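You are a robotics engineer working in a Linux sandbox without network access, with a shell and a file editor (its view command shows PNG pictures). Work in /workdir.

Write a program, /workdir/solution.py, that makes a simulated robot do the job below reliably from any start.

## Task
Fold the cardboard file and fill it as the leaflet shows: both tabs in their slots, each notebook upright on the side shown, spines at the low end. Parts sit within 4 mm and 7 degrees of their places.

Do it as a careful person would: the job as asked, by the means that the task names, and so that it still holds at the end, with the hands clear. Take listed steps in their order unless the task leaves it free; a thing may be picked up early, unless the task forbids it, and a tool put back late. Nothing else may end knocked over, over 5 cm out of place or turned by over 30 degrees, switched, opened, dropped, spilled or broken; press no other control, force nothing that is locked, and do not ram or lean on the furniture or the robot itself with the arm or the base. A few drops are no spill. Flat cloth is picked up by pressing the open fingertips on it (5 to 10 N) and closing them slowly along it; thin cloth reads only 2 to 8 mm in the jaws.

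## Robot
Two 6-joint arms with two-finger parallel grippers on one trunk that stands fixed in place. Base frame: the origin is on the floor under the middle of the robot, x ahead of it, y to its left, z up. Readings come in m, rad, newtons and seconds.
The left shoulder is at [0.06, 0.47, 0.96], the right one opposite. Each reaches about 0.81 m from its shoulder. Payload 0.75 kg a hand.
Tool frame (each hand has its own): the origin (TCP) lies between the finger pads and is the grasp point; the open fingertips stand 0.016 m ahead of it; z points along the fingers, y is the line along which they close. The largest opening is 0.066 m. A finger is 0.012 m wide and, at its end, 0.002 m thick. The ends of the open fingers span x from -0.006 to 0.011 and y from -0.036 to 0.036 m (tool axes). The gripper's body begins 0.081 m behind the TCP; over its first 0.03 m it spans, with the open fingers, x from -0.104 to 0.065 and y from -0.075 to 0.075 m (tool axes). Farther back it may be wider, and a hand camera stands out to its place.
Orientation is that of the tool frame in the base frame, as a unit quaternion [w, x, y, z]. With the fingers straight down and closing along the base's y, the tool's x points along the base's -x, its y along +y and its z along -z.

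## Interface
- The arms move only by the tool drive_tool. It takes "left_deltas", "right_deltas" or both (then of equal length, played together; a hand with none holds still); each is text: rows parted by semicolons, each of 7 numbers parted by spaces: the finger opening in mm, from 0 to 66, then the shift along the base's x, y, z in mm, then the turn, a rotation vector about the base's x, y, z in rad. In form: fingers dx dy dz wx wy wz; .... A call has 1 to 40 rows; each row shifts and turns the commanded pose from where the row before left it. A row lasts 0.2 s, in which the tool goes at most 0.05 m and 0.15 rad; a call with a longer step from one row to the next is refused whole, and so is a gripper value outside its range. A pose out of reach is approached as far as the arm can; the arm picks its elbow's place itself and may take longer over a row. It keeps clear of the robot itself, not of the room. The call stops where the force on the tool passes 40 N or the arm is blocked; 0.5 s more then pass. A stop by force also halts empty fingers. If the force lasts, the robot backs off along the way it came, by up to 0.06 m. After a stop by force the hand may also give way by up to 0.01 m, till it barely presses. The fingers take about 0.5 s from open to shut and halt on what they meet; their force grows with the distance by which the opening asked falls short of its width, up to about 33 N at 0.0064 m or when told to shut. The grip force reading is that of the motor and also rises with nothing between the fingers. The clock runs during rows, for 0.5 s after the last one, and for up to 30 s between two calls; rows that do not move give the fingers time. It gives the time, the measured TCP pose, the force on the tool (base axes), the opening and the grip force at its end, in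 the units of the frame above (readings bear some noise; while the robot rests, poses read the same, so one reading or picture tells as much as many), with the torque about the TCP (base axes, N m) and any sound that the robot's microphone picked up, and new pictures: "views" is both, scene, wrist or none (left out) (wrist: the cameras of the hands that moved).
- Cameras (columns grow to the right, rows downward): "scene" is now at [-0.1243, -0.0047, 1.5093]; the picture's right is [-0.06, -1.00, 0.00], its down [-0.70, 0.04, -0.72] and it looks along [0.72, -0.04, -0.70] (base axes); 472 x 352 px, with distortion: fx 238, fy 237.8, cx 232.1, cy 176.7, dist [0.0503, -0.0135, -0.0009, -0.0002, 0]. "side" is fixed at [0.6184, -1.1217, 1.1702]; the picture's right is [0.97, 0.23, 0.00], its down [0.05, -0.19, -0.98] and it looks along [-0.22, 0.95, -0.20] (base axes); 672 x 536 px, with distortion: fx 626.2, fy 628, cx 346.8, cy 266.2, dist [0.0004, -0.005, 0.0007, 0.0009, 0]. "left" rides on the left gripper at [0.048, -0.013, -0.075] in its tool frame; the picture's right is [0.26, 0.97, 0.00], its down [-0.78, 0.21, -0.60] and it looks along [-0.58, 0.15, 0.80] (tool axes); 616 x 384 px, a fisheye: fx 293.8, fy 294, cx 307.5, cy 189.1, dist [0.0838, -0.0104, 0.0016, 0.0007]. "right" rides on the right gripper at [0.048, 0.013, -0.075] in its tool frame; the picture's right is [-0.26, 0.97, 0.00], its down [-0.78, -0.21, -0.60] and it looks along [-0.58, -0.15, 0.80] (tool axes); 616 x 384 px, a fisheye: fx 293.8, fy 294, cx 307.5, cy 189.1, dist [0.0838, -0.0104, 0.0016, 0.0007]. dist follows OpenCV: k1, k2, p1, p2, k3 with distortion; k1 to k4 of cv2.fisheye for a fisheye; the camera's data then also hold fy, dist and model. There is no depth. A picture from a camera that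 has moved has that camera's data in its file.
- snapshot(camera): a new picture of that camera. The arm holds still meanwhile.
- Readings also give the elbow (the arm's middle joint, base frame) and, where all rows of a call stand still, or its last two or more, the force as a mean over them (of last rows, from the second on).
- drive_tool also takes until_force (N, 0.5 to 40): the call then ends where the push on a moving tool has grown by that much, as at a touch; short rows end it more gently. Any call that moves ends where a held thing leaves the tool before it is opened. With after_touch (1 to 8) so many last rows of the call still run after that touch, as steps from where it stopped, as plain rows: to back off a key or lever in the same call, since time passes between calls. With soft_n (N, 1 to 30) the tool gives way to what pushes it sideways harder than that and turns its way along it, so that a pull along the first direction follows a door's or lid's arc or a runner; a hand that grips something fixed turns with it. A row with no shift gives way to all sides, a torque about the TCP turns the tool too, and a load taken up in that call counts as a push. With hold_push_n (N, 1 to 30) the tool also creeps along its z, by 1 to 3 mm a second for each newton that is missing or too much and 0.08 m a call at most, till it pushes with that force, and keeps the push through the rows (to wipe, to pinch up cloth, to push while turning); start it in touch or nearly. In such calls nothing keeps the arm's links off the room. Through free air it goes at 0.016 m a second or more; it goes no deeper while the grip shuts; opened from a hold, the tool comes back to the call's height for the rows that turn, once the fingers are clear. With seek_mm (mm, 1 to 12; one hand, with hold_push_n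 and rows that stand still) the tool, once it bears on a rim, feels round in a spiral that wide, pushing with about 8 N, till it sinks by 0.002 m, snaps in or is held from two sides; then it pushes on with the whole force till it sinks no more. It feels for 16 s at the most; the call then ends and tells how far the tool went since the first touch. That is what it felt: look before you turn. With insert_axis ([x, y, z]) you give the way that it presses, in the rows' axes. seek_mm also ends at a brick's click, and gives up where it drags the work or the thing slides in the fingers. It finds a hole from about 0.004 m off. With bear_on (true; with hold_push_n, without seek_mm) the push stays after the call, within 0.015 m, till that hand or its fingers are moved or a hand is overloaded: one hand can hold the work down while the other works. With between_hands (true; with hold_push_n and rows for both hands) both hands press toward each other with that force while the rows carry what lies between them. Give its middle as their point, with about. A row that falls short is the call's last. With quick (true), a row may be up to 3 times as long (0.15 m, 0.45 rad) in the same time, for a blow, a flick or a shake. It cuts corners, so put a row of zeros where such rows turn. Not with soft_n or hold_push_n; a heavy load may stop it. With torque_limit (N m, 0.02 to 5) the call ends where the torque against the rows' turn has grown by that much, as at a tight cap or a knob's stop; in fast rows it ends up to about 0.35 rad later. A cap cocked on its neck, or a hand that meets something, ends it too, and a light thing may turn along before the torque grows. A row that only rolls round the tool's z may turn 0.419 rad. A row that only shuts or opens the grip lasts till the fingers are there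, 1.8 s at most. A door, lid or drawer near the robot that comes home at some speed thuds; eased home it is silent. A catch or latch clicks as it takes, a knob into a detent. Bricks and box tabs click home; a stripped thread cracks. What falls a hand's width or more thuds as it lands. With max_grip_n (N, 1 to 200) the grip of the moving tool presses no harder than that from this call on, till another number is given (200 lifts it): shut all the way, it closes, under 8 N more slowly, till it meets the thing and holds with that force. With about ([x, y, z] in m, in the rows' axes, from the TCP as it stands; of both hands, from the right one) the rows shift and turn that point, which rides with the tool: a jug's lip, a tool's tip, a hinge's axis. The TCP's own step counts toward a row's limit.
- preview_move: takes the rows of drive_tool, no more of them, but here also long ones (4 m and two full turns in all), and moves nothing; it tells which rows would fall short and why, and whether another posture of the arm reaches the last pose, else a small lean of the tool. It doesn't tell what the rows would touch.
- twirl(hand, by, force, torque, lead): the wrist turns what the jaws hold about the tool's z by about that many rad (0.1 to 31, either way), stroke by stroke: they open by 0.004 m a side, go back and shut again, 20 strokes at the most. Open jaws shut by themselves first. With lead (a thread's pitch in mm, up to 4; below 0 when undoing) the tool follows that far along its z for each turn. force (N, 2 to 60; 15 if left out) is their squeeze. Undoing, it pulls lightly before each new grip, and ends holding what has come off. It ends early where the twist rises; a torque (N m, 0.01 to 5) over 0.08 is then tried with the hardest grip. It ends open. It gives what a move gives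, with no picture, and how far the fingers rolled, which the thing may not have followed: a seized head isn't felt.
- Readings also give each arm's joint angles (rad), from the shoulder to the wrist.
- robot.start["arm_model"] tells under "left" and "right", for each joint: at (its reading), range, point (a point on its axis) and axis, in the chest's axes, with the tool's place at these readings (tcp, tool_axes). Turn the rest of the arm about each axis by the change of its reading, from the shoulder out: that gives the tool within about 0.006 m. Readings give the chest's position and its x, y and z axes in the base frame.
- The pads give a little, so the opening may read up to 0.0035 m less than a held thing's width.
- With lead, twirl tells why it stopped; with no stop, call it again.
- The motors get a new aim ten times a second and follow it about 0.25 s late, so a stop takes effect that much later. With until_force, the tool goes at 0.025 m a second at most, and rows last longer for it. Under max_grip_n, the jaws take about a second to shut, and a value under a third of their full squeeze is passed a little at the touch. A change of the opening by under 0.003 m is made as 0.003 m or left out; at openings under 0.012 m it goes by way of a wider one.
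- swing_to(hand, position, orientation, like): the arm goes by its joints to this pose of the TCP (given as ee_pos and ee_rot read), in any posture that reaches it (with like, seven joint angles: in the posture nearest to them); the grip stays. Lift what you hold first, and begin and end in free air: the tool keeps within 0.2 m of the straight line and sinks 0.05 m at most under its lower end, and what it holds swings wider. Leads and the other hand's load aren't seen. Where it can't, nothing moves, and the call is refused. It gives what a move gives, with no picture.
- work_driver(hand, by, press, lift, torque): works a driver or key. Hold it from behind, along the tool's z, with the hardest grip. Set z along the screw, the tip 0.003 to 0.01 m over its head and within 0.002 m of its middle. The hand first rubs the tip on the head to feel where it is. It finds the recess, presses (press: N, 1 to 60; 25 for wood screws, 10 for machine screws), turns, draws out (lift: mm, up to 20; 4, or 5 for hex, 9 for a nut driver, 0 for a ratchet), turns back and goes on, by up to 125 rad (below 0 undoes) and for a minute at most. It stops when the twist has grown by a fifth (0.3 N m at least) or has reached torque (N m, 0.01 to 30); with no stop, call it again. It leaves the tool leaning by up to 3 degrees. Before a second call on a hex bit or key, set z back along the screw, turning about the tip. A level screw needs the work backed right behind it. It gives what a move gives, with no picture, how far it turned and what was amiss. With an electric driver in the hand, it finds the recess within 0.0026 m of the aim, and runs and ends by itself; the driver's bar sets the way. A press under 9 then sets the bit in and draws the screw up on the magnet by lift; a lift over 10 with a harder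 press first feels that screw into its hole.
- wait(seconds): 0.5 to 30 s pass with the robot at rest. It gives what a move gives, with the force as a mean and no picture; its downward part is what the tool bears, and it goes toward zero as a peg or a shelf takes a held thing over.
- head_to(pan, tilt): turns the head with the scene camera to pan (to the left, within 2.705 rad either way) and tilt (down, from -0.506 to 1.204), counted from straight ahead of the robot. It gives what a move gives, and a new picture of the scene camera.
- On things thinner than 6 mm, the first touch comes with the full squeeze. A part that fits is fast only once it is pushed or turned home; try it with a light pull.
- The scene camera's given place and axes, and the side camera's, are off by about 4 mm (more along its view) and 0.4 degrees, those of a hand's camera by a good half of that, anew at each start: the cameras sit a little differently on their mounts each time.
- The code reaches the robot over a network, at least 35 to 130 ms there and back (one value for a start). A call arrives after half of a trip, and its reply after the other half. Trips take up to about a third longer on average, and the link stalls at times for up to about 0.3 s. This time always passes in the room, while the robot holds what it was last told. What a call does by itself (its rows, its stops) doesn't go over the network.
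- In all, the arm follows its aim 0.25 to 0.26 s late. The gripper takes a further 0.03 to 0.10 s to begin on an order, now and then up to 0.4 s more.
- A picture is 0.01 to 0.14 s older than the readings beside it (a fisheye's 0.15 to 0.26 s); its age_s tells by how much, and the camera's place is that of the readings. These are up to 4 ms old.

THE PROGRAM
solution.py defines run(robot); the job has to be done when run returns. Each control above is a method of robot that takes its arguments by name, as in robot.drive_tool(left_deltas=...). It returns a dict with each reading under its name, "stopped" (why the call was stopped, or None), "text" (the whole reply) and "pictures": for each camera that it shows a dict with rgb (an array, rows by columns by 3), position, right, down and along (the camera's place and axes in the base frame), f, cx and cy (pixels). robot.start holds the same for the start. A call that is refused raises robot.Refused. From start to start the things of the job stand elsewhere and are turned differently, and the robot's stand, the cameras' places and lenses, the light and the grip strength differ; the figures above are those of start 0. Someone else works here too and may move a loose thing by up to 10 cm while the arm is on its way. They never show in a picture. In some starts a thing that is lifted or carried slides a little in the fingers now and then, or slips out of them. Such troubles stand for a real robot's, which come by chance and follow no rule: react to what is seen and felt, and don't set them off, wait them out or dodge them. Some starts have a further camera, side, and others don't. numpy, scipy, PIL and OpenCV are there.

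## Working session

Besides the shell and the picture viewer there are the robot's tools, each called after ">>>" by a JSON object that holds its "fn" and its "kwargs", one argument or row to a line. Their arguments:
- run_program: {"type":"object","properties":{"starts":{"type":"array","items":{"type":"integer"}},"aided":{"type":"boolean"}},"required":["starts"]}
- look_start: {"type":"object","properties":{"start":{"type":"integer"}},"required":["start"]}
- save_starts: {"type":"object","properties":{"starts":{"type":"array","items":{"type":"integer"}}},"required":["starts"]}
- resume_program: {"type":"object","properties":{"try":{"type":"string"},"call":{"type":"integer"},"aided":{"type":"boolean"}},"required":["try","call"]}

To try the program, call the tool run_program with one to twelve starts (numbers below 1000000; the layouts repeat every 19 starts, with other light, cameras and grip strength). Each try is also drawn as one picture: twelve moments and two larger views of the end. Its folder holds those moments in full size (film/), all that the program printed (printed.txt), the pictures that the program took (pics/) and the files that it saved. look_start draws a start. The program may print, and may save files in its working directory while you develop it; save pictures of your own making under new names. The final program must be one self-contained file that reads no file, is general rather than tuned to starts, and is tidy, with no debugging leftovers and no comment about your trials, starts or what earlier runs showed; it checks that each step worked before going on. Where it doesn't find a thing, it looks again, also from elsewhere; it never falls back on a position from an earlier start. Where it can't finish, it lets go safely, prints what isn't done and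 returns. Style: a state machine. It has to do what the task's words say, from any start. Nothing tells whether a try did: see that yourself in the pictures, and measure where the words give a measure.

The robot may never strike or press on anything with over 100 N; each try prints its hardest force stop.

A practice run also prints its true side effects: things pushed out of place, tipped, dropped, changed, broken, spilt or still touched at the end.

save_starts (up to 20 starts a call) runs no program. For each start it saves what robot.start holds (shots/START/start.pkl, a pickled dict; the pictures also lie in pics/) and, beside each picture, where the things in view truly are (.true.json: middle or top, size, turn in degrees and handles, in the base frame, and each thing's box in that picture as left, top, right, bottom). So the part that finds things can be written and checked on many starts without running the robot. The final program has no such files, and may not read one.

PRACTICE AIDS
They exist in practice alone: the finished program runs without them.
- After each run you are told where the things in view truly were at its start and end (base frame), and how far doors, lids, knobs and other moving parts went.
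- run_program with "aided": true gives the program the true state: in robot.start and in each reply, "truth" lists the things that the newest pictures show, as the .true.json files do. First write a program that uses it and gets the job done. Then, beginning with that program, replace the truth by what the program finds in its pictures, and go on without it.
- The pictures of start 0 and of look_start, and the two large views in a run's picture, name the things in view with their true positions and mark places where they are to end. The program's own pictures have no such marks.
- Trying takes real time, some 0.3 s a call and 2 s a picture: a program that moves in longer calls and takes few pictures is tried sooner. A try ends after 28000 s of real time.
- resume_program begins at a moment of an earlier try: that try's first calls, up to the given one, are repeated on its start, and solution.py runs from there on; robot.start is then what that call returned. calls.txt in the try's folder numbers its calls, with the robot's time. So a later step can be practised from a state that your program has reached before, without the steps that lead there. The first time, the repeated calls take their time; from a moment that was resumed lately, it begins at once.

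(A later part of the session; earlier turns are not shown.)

```bash
cd /workdir; cat src/60_moves.py
```

```text
# ------------------------------------------------------------ folding moves
# A move is a script of fingertip poses in the file's frame: z along the fingers, y as they close.

FINGER_BACK = np.array([(s * x, -y, -z) for s in (-1, 1) for x, y, z in ((6, 2, 0), (10, 12.5, 20), (14, 29, 45))])


class Script(list):
    """Actions of an arm that move one panel of the file, with all that hangs on it."""

    def __init__(self, state, panel):
        super().__init__()
        self.state, self.panel = state, panel
        self.carried = (HERE,)  # the frames that the whole file passes through
        self.aloft = None       # poses of the hand, and where parts of the file then stand high
        self.approach = None    # how many actions bring the hand to the card
        self.holds = []         # grips for the other hand, of which one must hold the file meanwhile

    def go(self, *poses, opening=None, step=20, angle=0.1):
        self.append(('move', poses, dict(opening=opening, step=step, angle=angle)))
        return self

    def engage(self):
        self.approach = self.approach or len(self)
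        return self

    def do(self, action, *args):
        self.engage().append((action, args, {}))
        return self

    def path(self, actions=None):
        poses = [p for action, args, _ in self[:actions] if action == 'move' for p in args]
        return np.array(poses[:1] + fill_in(poses[0], poses[1:], 45, 0.25))

    def card_gaps(self, path, panels):
        """How near the gripper's body comes to some panels, for both ways round."""
        balls = carry(shift(z=TABLE) @ np.array([path, path @ FLIP]), BODY[:, :3])
        gaps = card_distance(np.r_[0, 0, 0, self.state[3:]], balls) - BODY[:, 3:]
        return gaps[..., panels].min((1, 2, 3), initial=np.inf)

    def margins(self, arm, spots):
        """How easily an arm plays this with the file at some spots: by flip, wrist posture and spot."""
        path, approach = self.path(), self.path(self.approach)
        still = [self.panel not in ('floor', *lineage(name)) for name in PANELS]
        gaps = np.minimum(self.card_gaps(approach, slice(None)), self.card_gaps(path, still))
        files = on_table(spots)[:, None]
        margins = np.minimum(arm.reach.margins(files @ path, arm.room), 0.13 + 0.015 * gaps[:, None, None])
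        if self.aloft:
            fair = margins.max((0, 1)) > 0
            gaps = arm.reach.link_gaps(files[fair] @ self.aloft[0], carry(files[fair], self.aloft[1])).min(1)
            margins[..., fair] = np.minimum(margins[..., fair], 0.008 * (gaps - 70))
        return margins

    def hold_margins(self, arm, spots):
        """How easily the other arm takes each hold, clear of this one: by hold and spot."""
        files, path, out = on_table(spots)[:, None], self.path(), []
        mine = body_balls(path)
        for hold in self.holds:
            tip = hold.path()[-1:]
            margin, others = hold.margins(arm.partner, spots).max((0, 1)), body_balls(tip)
            fair = files[margin > 0]
            links = np.minimum(arm.reach.link_gaps(fair @ path[::2], carry(fair, others[:, :3])).min(1),
                               arm.partner.reach.link_gaps(fair @ tip, carry(fair, mine[::3, :3]))[:, 0])
            margin[margin > 0] = np.minimum(margin[margin > 0], 0.008 * (links - 90))
            out.append(np.minimum(margin, 0.01 * ball_gaps(mine, others).min()))
        return np.array(out)


def hand(tip, along, closing):
    z = unit(along)
    y = unit(closing - z * (z @ closing))
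    return pose(np.array([np.cross(y, z), y, z]).T, tip)


def back(tip, distance):
    return tip @ shift(z=-distance)


def up(tip, distance):
    return shift(z=distance) @ tip


def face_hold(point, heading):
    """The fingers lie on both faces of the flat card and point along a heading."""
    return hand((*point, CARD / 2), (*cs(heading), 0), Z)


def at_angle(state, name, hold):
    """Where a hold on a panel is, as a function of that panel's crease."""
    return lambda angle: panel_frame(name, altered(state, {name: angle})) @ hold


def sweep(where, start, end, n=5):
    return [where(angle) for angle in np.linspace(start, end, n)]


def hook_ear(state, s, press=20, grip=12):
    """One fingertip holds the side down while the other lifts the low ear by its edge."""
    crease = np.array([-EAR_X, 58 * s, 0])
    anchor, ear = crease + (30, 0, CARD), EAR_TIP - EAR_X

    def jaws(angle, gap=0):
        edge = crease + (ear + gap) * np.array([-cs(angle)[0], 0, cs(angle)[1]])
        closing = unit(edge - anchor)
        return hand((anchor + edge) / 2, closing * closing[2] - Z, closing)

    script = Script(state, ('ear', s, LOW)).go(up(jaws(0), 70), opening=64).go(up(jaws(0, 6), 12)).go(jaws(0, 6), step=4)
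    script.do('press', press).do('grip', 0, grip).go(*sweep(jaws, 0, 65)[1:], angle=0.05)
    return script.do('pause', 1).do('loosen').go(up(jaws(65), 70))


def scoop(state, name, edge, heading, slope, depth, nip, spare):
    """Slide one finger under a panel's edge and shut on it while raising it to the hand's slope."""
    rest = state[SLOT[name]]
    slope = max(slope, rest)
    tip = at_angle(state, name, face_hold(edge, heading))(slope)
    along, normal = tip[:3, 2], tip[:3, 1]
    inward = unit(np.cross(panel_frame(name, state)[:3, :3] @ PANELS[name].axis, Z))
    inward *= np.sign(inward @ along)

    def rim(angle):
        return at_angle(state, name, shift(*edge))(angle)[:3, 3]

    def under(angle, opening):
        return pose(tip[:3, :3], rim(angle) + deep * along + opening / 2 * normal)

    lowest = (FINGER_BACK @ tip[2, :3]).min()
    deep = np.clip((rim(rest)[2] + lowest - 2) / -along[2], 2, depth)
    angles = np.linspace(rest, slope, 5)
    wedge = deep * np.tan(np.radians(slope - angles)) + CARD
    wide = np.clip(wedge[0] + spare, 24, 64)
    before = shift(*-(18 + deep * (along @ inward)) * inward) @ under(rest, wide)
    closing = np.linspace(wide, wedge[0], 4)[1:]
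    script = Script(state, name).go(up(before, 60), opening=wide).go(before).go(under(rest, wide), step=8)
    script.go(*[under(rest, w) for w in closing], opening=closing, step=50).do('grip', 0, nip)
    script.go(*map(under, angles[1:], wedge[1:]), step=50)
    script.do('grip', 12).go(back(under(slope, 8), deep - depth), step=5).do('grip', 0, FULL)
    return script, face_hold(edge + depth * cs(heading), heading), slope


def let_go(script, tip, opening, distance):
    return script.do('grip', opening).go(back(tip, distance), up(back(tip, distance), 35))


def start_side(state, s, slope, skew, roll):
    """Roll a flat side up by its low ear, so that a finger fits under it afterwards."""
    side, ear = ('side', s), ('ear', s, LOW)
    script, hold, slope = scoop(state, ear, np.array([-EAR_TIP, 62 * s]), -skew * s, slope, 20, 12, 13)
    script.panel = side

    def at(ear_angle, side_angle):
        return panel_frame(ear, altered(state, {ear: ear_angle, side: side_angle})) @ hold

    end = at(46, 0.38 * roll)
    script.go(at(50, 12), at(40, 25), at(38, roll), angle=0.07).do('pause', 0.5).go(at(38, 0.6 * roll), end)
    return let_go(script, end, 22, 45)


def fold_side(state, s, skew, slope):
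    """Fold a side well past upright, or it springs out of the walls later.

    The fingers lie across the low ear's crease and keep it flat, so that it does not meet the floor.
    """
    name = 'side', s
    script, hold, slope = scoop(state, name, np.array([-93 - skew / 6, 87 * s]), (skew - 90) * s, slope, 28, 22, 22)
    at = at_angle(state, name, hold)
    script.go(*sweep(at, slope, 124, 7)).do('pause', 0.5).go(*sweep(at, 124, 68))
    return let_go(script, at(68), 26, 55)


def press_strip(state, e, x, pitch):
    tip = over_end(e, (x, CARD), pitch)
    return Script(state, 'floor').go(up(tip, 70), opening=0).go(up(tip, 12)).go(tip, step=4).do('press', 10)


def fold_ear(state, s, e, skew):
    """Grip an ear from above and turn it in, while the other hand presses the blank to the table."""
    name, top = ('ear', s, e), 142 if e == TALL else 79
    heading = -s * (90 + e * skew)
    at = at_angle(state, name, face_hold((e * (116 - skew / 4), s * (top - 20)), heading))
    start = at(state[SLOT[name]])
    script = Script(state, name).go(back(start, 65), opening=24).go(start, step=10).do('grip', 0, FULL)
    script.go(*sweep(at, state[SLOT[name]], 122, 8)).do('pause', 0.5).go(*sweep(at, 122, 68))
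    if HELD:
        script.holds = [press_strip(state, end, x, pitch) for end, x in ((TALL, 320), (TALL, 200), (LOW, 200)) for pitch in (90, 65)]
    return script.do('grip', 14).go(back(at(68), 65))


HELD = True


def take_side(state, s, x, skew, panel='floor', depth=25):
    """Grip a raised side by its faces."""
    at = at_angle(state, ('side', s), face_hold((x, s * (side_top(x) - depth)), (skew - 90) * s))
    rest = at(state[SLOT['side', s]])
    return Script(state, panel).go(back(rest, depth + 47), opening=36).go(rest, step=12).do('grip', 0, FULL), at, rest


def fold_outer_wall(state, e, s, x, skew, slide):
    """Stand the file on its end: the table folds the strip that lies on it."""
    script, _, rest = take_side(state, s, x, skew * e)
    t = np.linspace(0, 1, 7)
    lift, angle = (15, 96) if e == TALL else (9, 103)
    way = np.outer(t, -e * slide * X) + np.outer(np.minimum(2 * t, (2 + t) / 3), lift * Z)
    script.carried = pose(origin=way) @ hinge((e * WALL_X[e][0], 0, 0), e * Y, angle * t)
    tipped = script.carried @ rest
    strip = [along_strip(-e, strip_angles(state, -e), d) for d in np.linspace(-40, WALL_X[-e][3] - WALL_X[-e][2], 4)]
    script.aloft = tipped, carry(script.carried, [(-e * x, 0, z) for x, z in strip])
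    script.go(*tipped).do('pause', 1).go(*tipped[::-1])
    return script.do('grip', 36).go(back(rest, 72))


def strip_angles(state, e):
    return state[[SLOT[part, e] for part in ('outer', 'top', 'inner')]]


def along_strip(e, angles, distance):
    """How far out and how high a point of the inner wall is."""
    x = WALL_X[e]
    lengths = (x[1] - x[0], x[2] - x[1], distance)
    return np.array([x[0], CARD / 2]) + cs(np.cumsum(angles)) @ lengths


def over_end(e, point, pitch, across=True):
    """A hand in the middle plane; at a pitch of 90 it points down, at less it points inward."""
    along = np.array([-e * cs(pitch)[0], 0, -cs(pitch)[1]])
    return hand((e * point[0], 0, point[1]), along, Y if across else np.cross(Y, along))


def holds_for(state, e):
    """How the other hand may keep the file from sliding while one end is worked on."""
    places = ((10, 30), (10, 0), (25, 55), (0, -25)) if e == TALL else ((55, 15), (45, 40), (65, -10), (66, -35))
    holds = [take_side(state, s, x, skew * e)[0] for s in (FIRST, SECOND) for x, skew in places]
    return holds + [take_low_wall(state, skew)[0] for skew in (0, 30, -30) if e == TALL and latched(state, LOW)]


def take_low_wall(state, skew):
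    tip = hand((3.4 - WALL_X[LOW][0] - 40 * cs(state[SLOT['outer', LOW]])[0], 0, 34), (0, cs(skew)[1], -cs(skew)[0]), X)
    return Script(state, 'floor').go(back(tip, 95), opening=40).go(tip, step=12).do('grip', 0, FULL), tip


def curl_wall(state, e, pitch, skew):
    """Push the strip up with shut fingers, over and down into the file, so that it bends at its top."""
    outer, bent = state[SLOT['outer', e]], strip_angles(state, e)[1:].sum()
    spot, beyond, stands = (80, 70, (76, 75, 72, 65, 55)) if e == TALL else (36, 50, (100, 97, 90, 80, 68))
    first = np.clip(outer + bent - 10, 25, pitch)
    under = over_end(e, (0, 0), first)
    under = pose(rotation(np.radians(skew) * unit(np.cross(under[:3, 2], Y)) * e)) @ under
    over = pose(rotation(np.radians(0.35 * skew) * X * e)) @ over_end(e, (0, 0), pitch)

    def at(outer, bend, gap=0):
        x, z = along_strip(e, (outer, 0.93 * bend, 0.07 * bend), spot) + (5.5 + gap) * cs(outer + bend - 90)
        return shift(e * x, 0, z) @ blend(under, over, np.interp(outer + bend, (first + 10, 190), (0, 1)))

    start = at(outer, bent, 10)
    shapes = [(stand, bend) for stand, bend in zip(stands, (20, 55, 100, 130, 161)) if bend > bent + 15]
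    script = Script(state, ('outer', e)).go(back(start, beyond), opening=0).go(start, step=12).engage()
    for a, b in zip([(outer, bent), *shapes], shapes):
        script.go(*[at(*shape) for shape in np.linspace(a, b, 3)[1:]], step=9)
    script.holds = holds_for(state, e)
    return script.do('pause', 0.5).go(up(at(*shapes[-1], 10), 2 * spot + 15), step=12)


def straddle_wall(state, e, pitch, stand):
    """Put the open fingers over the curled strip and stand it up between them; gives where the outer one then is."""
    rest = strip_angles(state, e)
    wide, gap, height, drag = (64, 14, 34, 0) if e == TALL else (42, 7, 4, 15)

    def apex(outer):
        return along_strip(e, (outer, 0, 0), WALL_X[e][1] - WALL_X[e][2])

    def over(point, pitch, deep, gap):
        return over_end(e, point + (CARD / 2 + gap - wide / 2) * cs(pitch - 90) - deep * cs(pitch), pitch, False)

    touch = (wide - 6) * np.tan(np.radians(rest.sum() - 90 - pitch))
    deep = max(touch + 8, 0.4 * (wide - 6))
    script = Script(state, ('outer', e)).go(over(apex(rest[0]), pitch, min(touch, 0) - 45, gap), opening=wide)
    script.go(over(apex(rest[0]), pitch, touch - 8, gap), step=12).engage()
    script.go(*[over(apex(rest[0] + t * (stand - rest[0])) - (drag * t, 0), pitch + t * (90 - pitch),
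                     deep + t * (0.68 * (wide - 6) - deep), gap * max(0, 1 - 3 * t)) for t in np.linspace(0, 1, 7)], step=8)
    finger = max(WALL_X[e][0] - 4 / 3 * drag, apex(stand)[0] - 2 * drag) + CARD / 2
    return script.go(upright(e, finger, wide, height), step=6), finger


def upright(e, outer_finger, opening, height):
    return over_end(e, (outer_finger - opening / 2, height), 90, False)


def seat_tab(script, e, finger, height):
    """Let the tab drop into its slot, then stroke down the doubled wall, which takes the inner one home."""
    script.do('grip', 14).go(upright(e, finger, 10, height)).do('grip', 0, 5)
    script.go(upright(e, finger, 10, height - 8), step=2).do('pause', 0.5)
    script.do('grip', 14, FULL).do('grip', 20).do('grip', 40)
    return script.go(upright(e, finger + 18, 40, height), upright(e, finger + 18, 40, 152 if e == TALL else 92))


def latch_low_wall(state, pitch):
    script, finger = straddle_wall(state, LOW, pitch, 92)
    for opening in (33, 29, 26, 22, 19, 16, 13, 10):
        script.go(upright(LOW, finger, opening, 4), opening=opening, step=50)
    return seat_tab(script.do('grip', 0, FULL), LOW, finger, 18)


def latch_tall_wall(state, pitch, stand):
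    """The wall leans while the fingers close: the tab then digs in and bends the second crease, but does not jam."""
    def astride(outer, opening):
        point = (WALL_X[TALL][0], CARD / 2) + 38 * cs(outer) + (opening - CARD) / 2 * cs(outer + 90)
        return over_end(TALL, point, outer, False)

    script, finger = straddle_wall(state, TALL, pitch, stand)
    script.holds, shut = holds_for(state, TALL), WALL_X[TALL][0] + CARD / 2
    script.do('go_on_alone')
    for opening in (57, 52, 47, 42, 37, 33, 29, 26):
        script.go(upright(TALL, np.interp(opening, (10, 116 - stand), (shut, finger)), opening, 34), opening=opening, step=50)
    script.go(astride(72, 26), step=6, angle=0.06)
    for opening in (22, 19, 16, 13):
        script.go(astride(72, opening), opening=opening)
    script.do('grip', 0, FULL).do('press', 8).go(astride(82, 10), astride(94, 10), step=4, angle=0.05).do('pause', 0.5)
    return seat_tab(script.do('grip', 13).do('grip', 0).do('press', 0), TALL, shut, 40)


def stand_side(state, s, x, skew):
    """Bring a side upright, so that its ears slide into the doubled end walls."""
    script, at, _ = take_side(state, s, x, skew, ('side', s), 30)
    script.do('press', 9).go(*sweep(at, state[SLOT['side', s]], 95), step=8).do('pause', 0.5)
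    return script.go(at(90)).do('press', 0).do('grip', 24).go(back(at(90), 75))


def curled_over(state, e):
    return strip_angles(state, e)[1:].sum() > 66


def latched(state, e):
    outer, top, inner = strip_angles(state, e)
    return outer > 74 and outer + top + inner > 250


def ways_to_slide(state, carried):
    """Scripts that slide the file through some frames: by a flat strip's edges, by a side or by the low wall."""
    goal, scripts = carried[-1], []

    def add(script, tip, opening, retreat):
        script.carried = carried
        script.go(*carried @ up(tip, 3), goal @ tip, step=18, angle=0.08).do('grip', opening).go(back(goal @ tip, retreat))
        scripts.append(script)

    for pitch in (90, 110, 70):
        for e, x in ((LOW, 188), (TALL, 245), (TALL, 315)):
            if abs(strip_angles(state, e)).max() < 6:
                tip = over_end(e, (x, 0.5), pitch)
                script = Script(state, 'floor').go(up(tip, 60), opening=WIDE).go(up(tip, 12)).go(tip, step=4)
                add(script.do('press', 4).do('grip', 0, 22).do('press', 0), tip, WIDE, 60)
    for s in (FIRST, SECOND):
        for x, skew in ((30, 0), (40, 35), (20, -35)) if state[SLOT['side', s]] > 33 else ():
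            script, _, tip = take_side(state, s, x, skew)
            add(script, tip, 30, 72)
    for skew in (0, 30, -30) if latched(state, LOW) else ():
        add(*take_low_wall(state, skew), 40, 95)
    return scripts


Fold = namedtuple('Fold', 'name done moves result')


def above(name, angle, other=None, its_angle=None):
    return lambda state: state[SLOT[name]] > angle or other is not None and state[SLOT[other]] > its_angle


def moves(make, *choices):
    return lambda state: [make(state, *choice) for choice in choices]


def plan_folds():
    """The folds in their order: how to tell that one is done, the ways to do it, and what it leaves."""
    sides, folds = ((FIRST, 'first'), (SECOND, 'second')), []
    for s, word in sides:
        side, low = ('side', s), ('ear', s, LOW)
        ways = [(s, *way, roll) for roll in (58, 48) for way in ((52, 15), (55, 25), (48, 0), (58, 35))]
        folds += [Fold(f'lift the {word} low ear', above(low, 19, side, 13), moves(hook_ear, (s,)), {low: 30}),
                  Fold(f'lift the {word} side', above(side, 13), moves(start_side, *ways), {side: 20})]
    for s, word in sides:
        ways = [(s, *way) for way in ((40, 62), (28, 58), (50, 66), (40, 70), (15, 58), (28, 68))]
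        folds.append(Fold(f'fold the {word} side', above(('side', s), 56), moves(fold_side, *ways),
                          {('side', s): 63, ('ear', s, LOW): 19}))
    for e, end in ((LOW, 'low'), (TALL, 'tall')):
        for s, word in sides:
            ways = [(s, e, skew) for skew in (15, 35, 0, 50)]
            folds.append(Fold(f'fold the {word} {end} ear', above(('ear', s, e), 45), moves(fold_ear, *ways), {('ear', s, e): 60}))
    for e, word, holds in ((TALL, 'tall', ((40, 45), (20, 35), (66, 55), (40, 55))), (LOW, 'low', ((0, 20), (-20, 10), (40, 30)))):
        ways = [(e, s, *hold, slide) for slide in (0, 110, 220) for hold in holds for s in (FIRST, SECOND)]
        folds.append(Fold(f'raise the {word} wall', above(('outer', e), 28), moves(fold_outer_wall, *ways),
                          {('outer', e): 45}))
    latches = {LOW: moves(latch_low_wall, (55,), (62,)),
               TALL: moves(latch_tall_wall, *[(pitch, stand) for pitch in (55, 62) for stand in (62, 66)])}
    for e, word in ((LOW, 'low'), (TALL, 'tall')):
        outer, top, inner = ('outer', e), ('top', e), ('inner', e)
        ways = [(e, pitch, skew) for skew in (0, 35, -35, 65, -65) for pitch in (98, 72)]
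        folds += [Fold(f'curl the {word} wall', partial(curled_over, e=e), moves(curl_wall, *ways), {outer: 49, top: 82}),
                  Fold(f'latch the {word} wall', partial(latched, e=e), latches[e], {outer: 84, top: 92, inner: 87})]
    for s, word in sides:
        ways = [(s, x, skew) for x in (30, 0) for skew in (0, 25, -25, 45, -45)]
        folds.append(Fold(f'stand the {word} side', above(('side', s), 85), moves(stand_side, *ways), {('side', s): 90}))
    return folds


FOLDS = plan_folds()
```

```bash
cd /workdir; cat src/10_base.py src/20_kin.py src/30_card.py
```

```text
"""Fold the cardboard file and stand both notebooks in it, as the leaflet shows.

Lengths are in mm, joint angles in rad, the angles of the card in degrees.
"""
import re
from collections import Counter, namedtuple
from copy import copy
from functools import partial

import cv2
import numpy as np
from scipy.ndimage import gaussian_filter, map_coordinates
from scipy.spatial.transform import Rotation

TABLE = 740.0
X, Y, Z = np.eye(3)
HERE = np.eye(4)


class Trouble(Exception):
    """A step could not be done or did not work."""


# ---------------------------------------------------------------- geometry

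def unit(v):
    v = np.asarray(v, float)
    return v / np.maximum(np.linalg.norm(v, axis=-1, keepdims=True), 1e-12)


def cs(degrees):
    return np.array([np.cos(np.radians(degrees)), np.sin(np.radians(degrees))])


def rotation(vector):
    vector = np.asarray(vector, float)
    return Rotation.from_rotvec(vector.reshape(-1, 3)).as_matrix().reshape(*vector.shape, 3)


def turn_between(a, b):
    return Rotation.from_matrix(b[:3, :3] @ a[:3, :3].T).as_rotvec()


def pose(axes=np.eye(3), origin=(0, 0, 0)):
    axes, origin = np.asarray(axes, float), np.asarray(origin, float)
    out = np.zeros(np.broadcast_shapes(axes.shape[:-2], origin.shape[:-1]) + (4, 4))
    out[..., :3, :3], out[..., :3, 3], out[..., 3, 3] = axes, origin, 1
    return out


def shift(x=0.0, y=0.0, z=0.0):
    return pose(origin=(x, y, z))


def inverse(frame):
    return np.linalg.inv(frame)


def carry(frame, points):
    """Points (n, 3) or one point of a frame, or of many frames, in the parent's axes."""
    points = np.asarray(points, float)
    if points.ndim == 1:
        return frame[..., :3, :3] @ points + frame[..., :3, 3]
    return points @ np.swapaxes(frame[..., :3, :3], -1, -2) + frame[..., None, :3, 3]


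def hinge(point, axis, degrees):
    axes = rotation(np.multiply.outer(np.radians(degrees), np.asarray(axis, float)))
    return pose(axes, point - axes @ np.asarray(point, float))


def twist(v):
    return pose(rotation(v[3:]), v[:3])


def untwist(frame):
    return np.r_[frame[:3, 3], turn_between(HERE, frame)]


def on_table(spot):
    """The frame of a thing that stands at x, y and is turned by so many degrees."""
    spot = np.asarray(spot, float)
    origin = np.stack([spot[..., 0], spot[..., 1], spot[..., 0] * 0 + TABLE], -1)
    return pose(rotation(np.multiply.outer(np.radians(spot[..., 2]), Z)), origin)


def spot_of(frame):
    return np.stack([frame[..., 0, 3], frame[..., 1, 3], np.degrees(np.arctan2(frame[..., 1, 0], frame[..., 0, 0]))], -1)


def spot_way(start, goals):
    way = goals - start
    way[..., 2] = (way[..., 2] + 180) % 360 - 180
    return way


def spot_distance(start, goals):
    return np.linalg.norm(spot_way(start, goals) * (1, 1, 2), axis=-1)


def grid(*ranges):
    return np.stack(np.meshgrid(*ranges, indexing='ij'), -1).reshape(-1, len(ranges))


def blend(a, b, t):
    axes = rotation(np.multiply.outer(t, turn_between(a, b))) @ a[:3, :3]
    return pose(axes, a[:3, 3] + np.multiply.outer(t, b[:3, 3] - a[:3, 3]))


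def fill_in(start, goals, step, angle):
    """The poses after start, through the goals, at most a step and an angle apart."""
    path = []
    for goal in goals:
        far = np.linalg.norm(goal[:3, 3] - start[:3, 3]) / step
        n = max(1, int(np.ceil(max(far, np.linalg.norm(turn_between(start, goal)) / angle))))
        path.extend(blend(start, goal, np.arange(1, n + 1) / n))
        start = goal
    return path


def box_distance(points, frame, half):
    out = abs((points - frame[:3, 3]) @ frame[:3, :3]) - half
    return np.linalg.norm(np.maximum(out, 0), axis=-1) + np.minimum(out.max(-1), 0)


# -------------------------------------------------------------- kinematics

SHOULDER = {'left': np.array([60., 470, 960]), 'right': np.array([60., -470, 960])}
SENSE = {'left': np.array([-1., 1, 1, -1, 1, -1]), 'right': np.ones(6)}
LOWEST = np.array([-3.05, -1.815, 0.035, -3.05, -1.83, -3.05])
HIGHEST = np.array([3.05, 1.22, 3.106, 3.05, 2.199, 3.05])
UPPER_ARM, KINK, FOREARM, HAND = np.hypot(300, 60), np.arctan2(60, 300), 300.0, 199.7


def chain(side, joints):
    """The tool's pose, and each joint's axis and a point on it."""
    q = joints * SENSE[side]
    turns = rotation(q[:, None] * [Z, Y, Y, Z, Y, Z])
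    r = [turns[0]]
    for turn in turns[1:]:
        r.append(r[-1] @ turn)
    elbow = SHOULDER[side] + r[1] @ [60, 0, 300]
    wrist = elbow + FOREARM * r[2][:, 2]
    axes = np.array([Z, r[0][:, 1], r[0][:, 1], r[2][:, 2], r[3][:, 1], r[4][:, 2]])
    points = np.array([SHOULDER[side], SHOULDER[side], elbow, wrist, wrist, wrist])
    return pose(r[5], wrist + HAND * r[5][:, 2]), axes * SENSE[side][:, None], points


def forward(side, joints):
    return chain(side, joints)[0]


def jacobian(side, joints):
    tool, axes, points = chain(side, joints)
    return np.cross(axes, tool[:3, 3] - points).T


def weight_torque(side, joints):
    """What the arm's own weight asks of each joint, in N m."""
    tool, axes, points = chain(side, joints)
    masses = ((2, 0.6 * points[2] + 0.4 * points[1], 0.8), (3, (points[3] + points[2]) / 2, 0.75),
              (6, carry(tool, (-15, 0, -130)), 0.9))
    torque = np.zeros(6)
    for n, at, kg in masses:
        torque[:n] += (axes[:n] * np.cross(at - points[:n], -9.81e-3 * kg * Z)).sum(1)
    return torque


def bend(reach, height):
    """Shoulder and elbow angles that put the wrist so far from the shoulder."""
    cosine = (reach ** 2 + height ** 2 - UPPER_ARM ** 2 - FOREARM ** 2) / (2 * UPPER_ARM * FOREARM)
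    elbow = np.arccos(np.clip(cosine, -1, 1))
    lean = np.arctan2(reach, height) - np.arctan2(FOREARM * np.sin(elbow), UPPER_ARM + FOREARM * np.cos(elbow))
    return lean - KINK, elbow + KINK


def solve(side, tools):
    """Joint angles for tool poses, for both postures of the wrist: (2, ..., 6)."""
    axes = tools[..., :3, :3]
    wrist = tools[..., :3, 3] - HAND * axes[..., 2] - SHOULDER[side]
    pan = np.arctan2(wrist[..., 1], wrist[..., 0])
    lean, elbow = bend(np.hypot(wrist[..., 0], wrist[..., 1]), wrist[..., 2])
    c1, s1, c, s = np.cos(pan), np.sin(pan), np.cos(lean + elbow), np.sin(lean + elbow)
    rows = [[c1 * c, s1 * c, -s], [-s1, c1, 0 * s], [c1 * s, s1 * s, c]]
    w = np.stack([np.stack(row, -1) for row in rows], -2) @ axes
    pitch = np.arccos(np.clip(w[..., 2, 2], -1, 1))
    return SENSE[side] * np.stack([np.stack(
        [pan, lean, elbow, np.arctan2(k * w[..., 1, 2], k * w[..., 0, 2]), k * pitch,
         np.arctan2(k * w[..., 2, 1], -k * w[..., 2, 0])], -1) for k in (1, -1)])


# ---------------------------------------------------------------- the file
# Its frame: the origin under the middle of the floor, x to the tall end, y to the second side.
# Its state: x, y and turn on the table, then the angle of each crease.

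FIRST, SECOND, LOW, TALL = -1, 1, -1, 1
CARD = 3.0
Panel = namedtuple('Panel', 'parent point axis outline')
WALL_X = {TALL: (97.2, 218.1, 225.0, 343.8), LOW: (97.2, 155.4, 162.2, 218.3)}
EAR_X, EAR_TIP, SIDE_Y = 94.0, 121.5, 31.5


def band(x0, x1, w0, w1):
    return np.array([(x0, -w0), (x1, -w1), (x1, w1), (x0, w0)])


def side_top(x):
    return min(152.7, 89.3 + (x + EAR_X) * 63.4 / 152.5)


def cut_blank():
    panels = {'floor': Panel(None, None, None, band(-97.2, 97.2, SIDE_Y, SIDE_Y))}
    for s in (FIRST, SECOND):
        outline = [(-EAR_X, SIDE_Y), (-EAR_X, 89.3), (58.5, 152.7), (EAR_X, 152.7), (EAR_X, SIDE_Y)]
        panels['side', s] = Panel('floor', (0, s * SIDE_Y, CARD / 2), s * X, np.array(outline) * (1, s))
        for e, root, tip in ((LOW, 87.5, 75.5), (TALL, 149.5, 138.7)):
            outline = [(EAR_X, 35), (EAR_X, root), (EAR_TIP, tip), (EAR_TIP, 39), (EAR_TIP - 4, 35)]
            panels['ear', s, e] = Panel(('side', s), (e * EAR_X, 0, CARD / 2), -e * Y, np.array(outline) * (e, s))
    for e, x in WALL_X.items():
        parent = 'floor'
        for i, (part, w0, w1) in enumerate((('outer', 33, 33), ('top', 28.7, 28.7), ('inner', 28.8, 25.6))):
            panels[part, e] = Panel(parent, (e * x[i], 0, CARD / 2), -e * Y, band(e * x[i], e * x[i + 1], w0, w1))
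            parent = part, e
    return panels


PANELS = cut_blank()
NUMBER = {name: i for i, name in enumerate(PANELS)}
SLOT = {name: i + 2 for name, i in NUMBER.items() if i}


def lineage(name):
    return [] if name == 'floor' else lineage(PANELS[name].parent) + [name]


def altered(state, changes):
    state = np.array(state, float)
    for name, angle in changes.items():
        state[SLOT[name]] = angle
    return state


def panel_frame(name, state):
    """Takes a point of the flat blank to where this panel has it, in the file's frame."""
    frame = HERE
    for link in lineage(name):
        frame = frame @ hinge(PANELS[link].point, PANELS[link].axis, state[..., SLOT[link]])
    return frame


def panel_frames(state):
    """The frames of all panels in the base frame: (..., panels, 4, 4)."""
    frames = {'floor': on_table(state[..., :3])}
    for name, slot in SLOT.items():
        panel = PANELS[name]
        frames[name] = frames[panel.parent] @ hinge(panel.point, panel.axis, state[..., slot])
    return np.stack(list(frames.values()), -3)


def edges_of(outline):
    """Start, direction, outward normal and length of each edge of a convex outline."""
    for a, b in zip(outline, np.roll(outline, -1, 0)):
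        along = unit(b - a)
        out = np.array([along[1], -along[0]])
        yield a, along, out * np.sign(out @ (a - outline.mean(0))), np.linalg.norm(b - a)


def model_blank(spacing=4.0):
    """Points along all edges with their outward normals and panels, and the faces of each panel."""
    points, normals, owners, faces = [], [], [], []
    for i, panel in enumerate(PANELS.values()):
        planes = [(0, 0, -1, 0), (0, 0, 1, -CARD)]
        for a, along, out, length in edges_of(panel.outline):
            planes.append((*out, 0, -out @ a))
            n = int((length - 3) / spacing)
            for t in (np.arange(n) - (n - 1) / 2) * spacing + length / 2:
                points.append((*(a + t * along), CARD / 2))
                normals.append((*out, 0))
                owners.append(i)
        faces.append((planes + planes[2:])[:7])
    return np.array(points), np.array(normals), np.array(owners), np.array(faces, float)


EDGE_POINTS, EDGE_NORMALS, EDGE_PANEL, FACES = model_blank()
MOVED_BY = np.array([[link in lineage(name) for link in SLOT] for name in PANELS])
HINGE_POINTS = np.array([PANELS[name].point for name in SLOT])
HINGE_AXES = np.array([PANELS[name].axis for name in SLOT])


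def each(frames, points, w=1):
    """Row by row, points (w=1) or directions (w=0) carried by their own frames."""
    return (frames[..., :3, :3] @ points[..., None])[..., 0] + w * frames[..., :3, 3]


def shape_of(state):
    """Points all over the file, in its own frame."""
    return each(panel_frames(np.r_[0, 0, 0, state[3:]])[EDGE_PANEL], EDGE_POINTS)[::7] - TABLE * Z


def card_distance(state, points):
    """How far points of the base frame are from each panel: (..., panels)."""
    planes = FACES @ inverse(panel_frames(state))
    out = np.maximum(np.tensordot(points, planes[..., :3], (-1, -1)) + planes[..., 3], 0)
    return np.hypot(out[..., :2].max(-1), out[..., 2:].max(-1))


def cast(frames, eye, rays):
    """The first panel that each unit ray meets (-1 for none), and how far away."""
    planes = (FACES @ inverse(frames)).reshape(-1, 4)
    slope = (planes[:, :3] @ rays.T).reshape(len(PANELS), 7, -1)
    t = -(planes @ np.append(eye, 1)).reshape(-1, 7, 1) / np.where(slope == 0, 1e-9, slope)
    enter, leave = np.where(slope < 0, t, 0).max(1), np.where(slope >= 0, t, np.inf).min(1)
    depth = np.where(enter < leave, enter, np.inf)
    return np.where(np.isfinite(depth.min(0)), depth.argmin(0), -1), depth.min(0)


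Contour = namedtuple('Contour', 'points across panel outer')


def contour(state, eye):
    """The edges of the card that show from a point; outer ones have no card behind them."""
    frames = panel_frames(state)
    own = frames[EDGE_PANEL]
    points, out, face = each(own, EDGE_POINTS), each(own, EDGE_NORMALS, 0), own[:, :3, 2]
    across = unit(np.cross(np.cross(face, out), points - eye))
    across *= np.sign((across * out).sum(1))[:, None]
    points = points + CARD / 2 * np.sign((across * face).sum(1))[:, None] * face
    far = np.linalg.norm(points - eye, axis=1)
    _, depth = cast(frames, eye, unit(points - 0.3 * across - eye))
    behind, depth_behind = cast(frames, eye, unit(points + 3.5 * across - eye))
    folded = abs((frames[behind, :3, 2] * face).sum(1)) < 0.87
    inner = (behind != EDGE_PANEL) & (folded | (depth_behind > far + 15)) & (depth_behind > far - 4)
    seen = (depth > far - 5) & ((behind < 0) | inner)
    return Contour(points[seen], across[seen], EDGE_PANEL[seen], behind[seen] < 0)


def state_slopes(state, edge):
    """How far each edge point moves across itself for a unit change of each figure of the state."""
    frames = panel_frames(state)
    pivots = np.vstack([frames[0, :3, 3], each(frames[1:], HINGE_POINTS)])
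    axes = np.vstack([Z, each(frames[1:], HINGE_AXES, 0)])
    slopes = np.radians(turning(edge, axes, pivots))
    slopes[:, 1:] *= MOVED_BY[edge.panel]
    return np.hstack([edge.across[:, :2], slopes])


def turning(edge, axes, pivots):
    return (np.cross(axes, edge.points[:, None] - pivots) * edge.across[:, None]).sum(-1)
```

```bash
cd /workdir; cat src/40_view.py src/50_room.py src/55_arm.py
```

```text
# ---------------------------------------------------------------- pictures

OPEN_FINGERS = [np.array([(0, 108), (224, 88), (230, 130), (128, 384), (0, 384)]),
                np.array([(376, 165), (396, 136), (505, 208), (616, 242), (616, 384), (406, 384)])]


def camera_place(picture):
    axes = np.array([picture['right'], picture['down'], picture['along']]).T
    return pose(axes, 1000 * np.array(picture['position']))


def free_of_fingers(side):
    mask = np.ones((384, 616), np.uint8)
    cv2.fillPoly(mask, OPEN_FINGERS, 0)
    return mask if side == 'left' else mask[:, ::-1]


class View:
    """A picture as maps of brightness and of warmth, with the place of its camera."""

    def __init__(self, picture, place, usable=None):
        self.lens, self.place, self.rgb = picture, place, picture['rgb']
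        log = np.log(self.rgb.astype(np.float32) + 10)
        self.light = gaussian_filter(log.mean(2), 0.6)
        self.warmth = gaussian_filter(0.7 * log[..., 0] + 0.3 * log[..., 1] - log[..., 2], 0.8)
        self.usable = np.ones(self.light.shape, np.uint8) if usable is None else usable

    @property
    def eye(self):
        return self.place[:3, 3]

    def moved_to(self, place):
        other = copy(self)
        other.place = place
        return other

    def project(self, points):
        return self.pixels((points - self.eye) @ self.place[:3, :3])

    def pixels(self, q):
        k, ahead = self.lens['dist'], np.maximum(q[..., 2], 1e-3)
        if self.lens['model'] == 'fisheye':
            r = np.maximum(np.hypot(q[..., 0], q[..., 1]), 1e-9)
            t = np.minimum(np.arctan2(r, q[..., 2]), 1.5)
            scale = t * np.polyval([k[3], k[2], k[1], k[0], 1], t * t) / r
            x, y = q[..., 0] * scale, q[..., 1] * scale
        else:
            a, b = np.clip(q[..., 0] / ahead, -2, 2), np.clip(q[..., 1] / ahead, -2, 2)
            r2 = a * a + b * b
            scale = np.polyval([k[4], k[1], k[0], 1], np.minimum(r2, 3))
            x = a * scale + 2 * k[2] * a * b + k[3] * (r2 + 2 * a * a)
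            y = b * scale + k[2] * (r2 + 2 * b * b) + 2 * k[3] * a * b
        return np.stack([self.lens['f'] * x + self.lens['cx'], self.lens['fy'] * y + self.lens['cy']], -1)

    def shows(self, pixels):
        return self.read(self.usable, pixels, 0) > 0

    @staticmethod
    def read(image, pixels, order=1):
        return map_coordinates(image, [pixels[..., 1], pixels[..., 0]], order=order)

    def pixel_size(self, points):
        return np.linalg.norm(points - self.eye, axis=-1) / self.lens['f']

    def profiles(self, edge, offsets):
        """The pixels on lines across the edge, at offsets of about so many pixels."""
        middle = self.project(edge.points)
        step = self.project(edge.points + edge.across * self.pixel_size(edge.points)[:, None]) - middle
        return middle[:, None] + offsets[:, None] * step[:, None]

    def contrast(self, image, edge, frames, width):
        """For each frame that may carry an outline, how much higher the image is inside it than outside."""
        inside, outside = (self.project(carry(frames, edge.points + k * width * edge.across)) for k in (-1, 1))
        drop = np.clip(self.read(image, inside) - self.read(image, outside), -0.3, 0.3)
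        return (drop * self.shows(inside) * self.shows(outside)).sum(-1)

    def find_edges(self, image, edge, reach):
        """How many pixels farther out the image has each edge point, and which of them it has."""
        offsets = np.arange(-reach - 1, reach + 1.01, 0.25)
        pixels = self.profiles(edge, offsets)
        line = self.read(image, pixels)
        drop = line[:, :-8] - line[:, 8:]
        drop = np.where(edge.outer[:, None], drop, abs(drop))
        best = drop.argmax(1)
        found = self.shows(pixels).all(1) & (drop.max(1) > 0.06) & (best > 0) & (best < drop.shape[1] - 1)
        return offsets[4:-4][best], found

    def camera_slopes(self, edge):
        """How many pixels each edge point seems to move for a twist of the camera."""
        axes = self.place[:3, :3]
        return -np.hstack([edge.across @ axes, turning(edge, axes.T, self.eye)]) / self.pixel_size(edge.points)[:, None]


def robust_step(slopes, misses, spread, scale, away=0):
    """The change that best explains the misses, of figures that are so far away from what was expected."""
    step = np.zeros(len(spread))
    for _ in range(6):
        weighted = slopes.T / (1 + ((misses - slopes @ step) / scale) ** 2)
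        step = np.linalg.solve(weighted @ slopes + np.diag(spread ** -2.0), weighted @ misses - away / spread ** 2)
    return step

# ------------------------------------------------------------ room to move

TIP = shift(3.2, 0, 16)
FLIP = pose(rotation(np.pi * Z))
PLATFORM = (shift(-100, 0, 700), np.array([275, 620, 130]))
# Balls round the gripper's body, its neck and its open fingers, from the fingertips: x, y, z and radius.
BODY = np.array([(-3, -55, -111, 26), (-3, 55, -111, 26), (-3, 0, -111, 26), (-83, 0, -116, 30), (45, 0, -94, 22),
                 (-3, 0, -156, 40), (-3, 0, -216, 45)], float)
GRIPPER = np.vstack([BODY, (0, 0, -61, 20)])
SHUT_HAND = np.vstack([GRIPPER, (0, 0, -10, 20)])
OPEN_HAND = np.vstack([GRIPPER, [(0, s * y, z, r) for s in (-1, 1) for y, z, r in ((35, -6, 8), (44, -45, 18))]])


def body_balls(tips):
    """The balls of the gripper's body at some poses, either way round."""
    centres = carry(np.array([tips, tips @ FLIP]), BODY[:, :3])
    return np.concatenate([centres, centres[..., :1] * 0 + BODY[:, 3:]], -1).reshape(-1, 4)


def ball_gaps(these, those):
    return np.linalg.norm(these[..., None, :3] - those[:, :3], axis=-1) - these[..., 3:] - those[:, 3]


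class Room:
    """What stands round the file, and where the table is bare."""

    CORNER, CELL = np.array([100, -600]), 10

    def __init__(self):
        self.things = {'platform': PLATFORM}
        self.bare = np.ones((90, 140), bool)
        self.books = {}
        self.file_states = []

    def put(self, book, frame):
        self.books[book.name], self.things[book.name] = frame, standing(frame, book.size)

    def without(self, *names):
        other = copy(self)
        other.things = {name: box for name, box in self.things.items() if name not in names}
        return other

    def clearance(self, points):
        return np.min([box_distance(points, *box) for box in self.things.values()], 0)

    def distance(self, points):
        """As clearance, but also from the table and from the file in any state that it may be in."""
        cards = [card_distance(state, points).min(-1) for state in self.file_states]
        return np.min([self.clearance(points), points[..., 2] - TABLE, *cards], 0)

    def holds(self, shape, spots, gap=14):
        """Whether the points of a shape fit at these spots: on bare table, and clear of everything."""
        points = carry(on_table(spots), shape)
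        cells = np.round((points[:, shape[:, 2] < 30, :2] - self.CORNER) / self.CELL).astype(int)
        cells = np.clip(cells, 0, np.array(self.bare.shape) - 1)
        return self.bare[cells[..., 0], cells[..., 1]].all(1) & (self.clearance(points).min(1) > gap)


class Reach:
    """An arm's kinematics with the errors of this robot: of its stand, its joints and its camera's mount."""

    SPREAD = np.array([10, 10, 5, 0.0055, 0.0055, 0.02] + [0.003] * 3 + [0.04] * 3 + [2.6] * 3 + [0.0026] * 3)

    def __init__(self, side, errors=np.zeros(18)):
        self.side, self.errors, self.offsets = side, errors, errors[6:12]
        self.stand = shift(*SHOULDER[side]) @ twist(errors[:6]) @ shift(*-SHOULDER[side])

    def tip(self, joints):
        return self.stand @ forward(self.side, joints + self.offsets) @ TIP

    def joints(self, tips):
        return solve(self.side, inverse(self.stand) @ tips @ inverse(TIP)) - self.offsets

    def gaps(self, tips, room):
        """How near the gripper and the forearm come to things and to the shoulder, and how near to the table."""
        balls = carry(tips, SHUT_HAND[:, :3])
        floor = (balls[..., :-1, 2] - TABLE - GRIPPER[:, 3]).min(-1)
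        shoulder = np.linalg.norm(balls[..., :2] - SHOULDER[self.side][:2], axis=-1) - 90
        shoulder += np.maximum(balls[..., 2] - 1000, 0)
        return (np.minimum(room.clearance(balls), shoulder) - SHUT_HAND[:, 3]).min(-1), floor

    def link_gaps(self, tips, points):
        """How near some points (..., k, 3) come to the middle lines of the arm's links."""
        wrist = carry(tips @ inverse(TIP), (0, 0, -HAND)) - SHOULDER[self.side]
        reach = np.hypot(wrist[..., :1], wrist[..., 1:2])
        lean = bend(reach, wrist[..., 2:])[0] + KINK
        elbow = UPPER_ARM * np.concatenate([np.sin(lean) * wrist[..., :2] / reach, np.cos(lean)], -1)
        links = [a + t * (b - a) for a, b in ((0, elbow), (elbow, wrist)) for t in np.linspace(0, 1, 7)]
        return np.min([np.linalg.norm(points - SHOULDER[self.side] - at[..., None, :], axis=-1).min(-1) for at in links], 0)

    def margins(self, paths, room, straightest=0.25):
        """How easily paths (n, poses, 4, 4) are followed, by flip and wrist posture; in rad, 20 mm count 0.3."""
        out = []
        for tips in (paths, paths @ FLIP):
            q = self.joints(tips)
            margin = np.minimum(0.1 + np.minimum(q - LOWEST, HIGHEST - q).min(-1), abs(q[..., 4] + self.offsets[4]))
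            margin = np.minimum(margin, q[..., 2] - KINK - straightest).min(-1)
            margin[abs(np.diff(q, axis=-2)).max((-1, -2), initial=0) > 1] = -1
            fair = margin.max(0) > 0
            things, floor = self.gaps(tips[fair], room)
            margin[:, fair] = np.minimum(margin[:, fair], np.minimum(0.015 * things, 0.1 + 0.03 * floor).min(-1))
            out.append(margin)
        return np.array(out)


# ------------------------------------------------------------------ an arm

WIDE, FULL = 66, 200
# The joints are soft and stick. What each falls short of its aim, in rad:
SAG = np.array([0, 2.9, 2, 10, 8, 0]) * 1e-3        # per N m of the arm's weight
GIVE = np.array([2.3, 2.9, 2, 10, 8, 0]) * 1e-3     # per N m of a push
STICK = np.array([3, 8, 9.5, 5, 6.5, 4.5]) * 1e-3   # against the way it turns
BIND = np.array([0, 1.2, 0, 0, 0, 0]) * 1e-3        # the same, per N m


def raised(side, joints, height=1200):
    """The same posture with the wrist high above everything."""
    wrist = chain(side, joints)[2][3] - SHOULDER[side]
    high = joints.copy()
    high[1:3] = bend(np.clip(np.hypot(*wrist[:2]), 250, 450), max(height - SHOULDER[side][2], min(wrist[2], 370)))
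    pitch = joints[4] + np.cos(joints[3]) * (joints - high)[1:3].sum()
    high[4] = np.clip(pitch, LOWEST[4] + 0.15, HIGHEST[4] - 0.15)
    return high


class Arm:
    """Takes the fingertips to poses in the base frame, aiming ahead by what the joints fall short."""

    def __init__(self, robot, side, room):
        self.robot, self.side, self.room = robot, side, room
        self.reach, self.reply, self.partner = Reach(side), robot.start, None
        picture = robot.start['pictures'][side]
        self.mount = inverse(self.read_pose()) @ camera_place(picture)
        self.lens = View(picture, self.mount, free_of_fingers(side))
        self.opening, self.push = WIDE, np.zeros(3)
        self.settle()

    def read(self, name):
        return self.reply[f'{self.side}_{name}']

    def read_pose(self):
        return pose(Rotation.from_quat(np.roll(self.read('ee_rot'), -1)).as_matrix(), 1000 * np.array(self.read('ee_pos')))

    @property
    def joints(self):
        q = np.delete(self.read('joint angles'), 2)
        slopes, miss = jacobian(self.side, q), (self.read_pose() - forward(self.side, q))[:3, 3]
        return q + np.linalg.solve(slopes.T @ slopes + 2e4 * np.eye(6), slopes.T @ miss)

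    @property
    def tip(self):
        return self.reach.tip(self.joints)

    @property
    def width(self):
        return 1000 * self.read('opening')

    def camera(self, joints, errors=None):
        reach = self.reach if errors is None else Reach(self.side, errors)
        return reach.tip(joints) @ inverse(TIP) @ self.mount @ twist(reach.errors[12:])

    def settle(self):
        self.goal, self.way = self.joints, np.zeros(6)
        self.aim = forward(self.side, self.lead())

    def lead(self):
        weight = weight_torque(self.side, self.goal)
        push = jacobian(self.side, self.goal).T @ self.push / 1000
        pushed = 0.6 * np.clip(push / 3, -1, 1)
        way = pushed + (1 - abs(pushed)) * self.way
        return self.goal - SAG * weight + GIVE * push + way * (STICK + BIND * abs(weight + push))

    def row(self, tip, opening):
        both = self.reach.joints(tip)
        joints = both[abs(both - self.goal).sum(1).argmin()]
        self.way = np.clip(self.way + (joints - self.goal) / 0.0015, -1, 1)
        self.goal, self.opening = joints, min(opening, WIDE)
        led = forward(self.side, self.lead())
        way, turn = led[:3, 3] - self.aim[:3, 3], turn_between(self.aim, led)
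        part = 1 / max(1, np.linalg.norm(way) / 49, np.linalg.norm(turn) / 0.148)
        self.aim = pose(rotation(part * turn) @ self.aim[:3, :3], self.aim[:3, 3] + part * way)
        return '%.1f %.3f %.3f %.3f %.6f %.6f %.6f' % (self.opening, *part * way, *part * turn)

    def drive(self, rows, **options):
        self.reply = self.robot.drive_tool(**{f'{self.side}_deltas': '; '.join(rows)}, **options)
        if self.reply['stopped'] or 'out of reach' in self.reply['text']:
            self.settle()
        return not self.reply['stopped']

    def move(self, *tips, opening=None, step=20, angle=0.1, **options):
        """Go through these poses; false if something is in the way."""
        plan, start = [], self.reach.tip(self.goal)
        for tip, width in zip(tips, np.broadcast_to(self.opening if opening is None else opening, len(tips))):
            plan += [(between, width) for between in fill_in(start, [tip], step, angle)]
            start = tip
        while plan:
            if self.drive([self.row(*part) for part in plan[:40]], **options):
                plan = plan[40:]
            elif 'left the tool' in self.reply['text']:
                row = re.search(r'stopped in row (\d+)', self.reply['text'])
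                plan = plan[int(row[1]) if row else 40:]
            else:
                return False
        return True

    def grip(self, opening, force=None, **options):
        self.opening = min(opening, WIDE)
        self.drive([f'{self.opening:.1f} 0 0 0 0 0 0'], **options, **({'max_grip_n': force} if force else {}))

    def press(self, newtons):
        """Lean on what is under the fingertips."""
        tip, before = self.reach.tip(self.goal), self.way
        torque = jacobian(self.side, self.goal).T @ (-newtons * Z) / 1000
        after = np.where(abs(GIVE * torque) > 0.001, np.sign(torque), before)
        rows = []
        for t in (0.25, 0.5, 0.75, 1):
            self.push, self.way = -t * newtons * Z, before + t * (after - before)
            rows.append(self.row(tip, self.opening))
        self.drive(rows)

    def loosen(self):
        self.push = np.zeros(3)
        self.move(shift(z=5) @ self.reach.tip(self.goal), opening=self.width + 8)

    def pause(self, seconds):
        self.reply = self.robot.wait(seconds=seconds)

    def swing(self, joints, halvings=3):
        start = self.joints
        self.goal, self.way = joints, np.clip((joints - start) / 0.01, -1, 1)
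        led = np.clip(self.lead(), LOWEST, HIGHEST)
        self.aim = forward(self.side, led)
        try:
            self.reply = self.robot.swing_to(
                hand=self.side, position=(self.aim[:3, 3] / 1000).tolist(), like=np.insert(led, 2, 0).tolist(),
                orientation=np.roll(Rotation.from_matrix(self.aim[:3, :3]).as_quat(), 1).tolist())
        except self.robot.Refused as refusal:
            self.settle()
            if not halvings:
                raise Trouble(f'the {self.side} arm may not swing there: {refusal}') from refusal
            self.swing((start + joints) / 2, halvings - 1)
            self.swing(joints, halvings - 1)
        if self.reply['stopped']:
            self.settle()
            raise Trouble(f'the {self.side} arm was stopped on its way')

    def slack(self, stops):
        """By how much the hand keeps farther from everything than it should, swinging on through these joint angles."""
        way = np.vstack([np.linspace(a, b, 16) for a, b in zip([self.goal, *stops], stops)])
        balls = carry(np.array([self.reach.tip(joints) for joints in way]), OPEN_HAND[:, :3])
        other_hand = ball_gaps(np.insert(balls, 3, 0, -1), body_balls(self.partner.tip)).min(-1)
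        gaps = (np.minimum(self.room.distance(balls), other_hand) - OPEN_HAND[:, 3]).min(1)
        near_ends = [gaps[i] - 3 + 0.15 * np.linalg.norm(balls - balls[i], axis=-1).max(1) for i in (0, -1)]
        return (gaps - np.minimum(np.minimum(*near_ends), 55)).min()

    def travel(self, joints):
        """Go to these joint angles by the shortest way that is clear."""
        rise, descend = raised(self.side, self.goal), raised(self.side, joints)
        both = self.reach.joints(shift(z=90) @ self.reach.tip(joints))
        over = np.clip(both[abs(both - joints).sum(1).argmin()], LOWEST + 0.05, HIGHEST - 0.05)
        routes = [[*leave, *arrive, joints] for leave in ([], [rise]) for arrive in ([], [over], [descend], [descend, over])]
        for stop in max(routes, key=lambda stops: min(self.slack(stops), 0) - 0.5 * len(stops)):
            self.swing(stop)

    def park(self):
        lean, elbow = bend(300, 340)
        for stop in (raised(self.side, self.goal, 1300), np.array([0, lean, elbow, 0, np.pi - 0.4 - lean - elbow, 0])):
            if abs(stop - self.goal).max() > 0.05:
                self.swing(stop)

    def look(self):
        """A picture of the hand's camera; the fingers must be wide open."""
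        self.grip(WIDE, views='wrist')
        return View(self.reply['pictures'][self.side], self.camera(self.joints), self.lens.usable)
```

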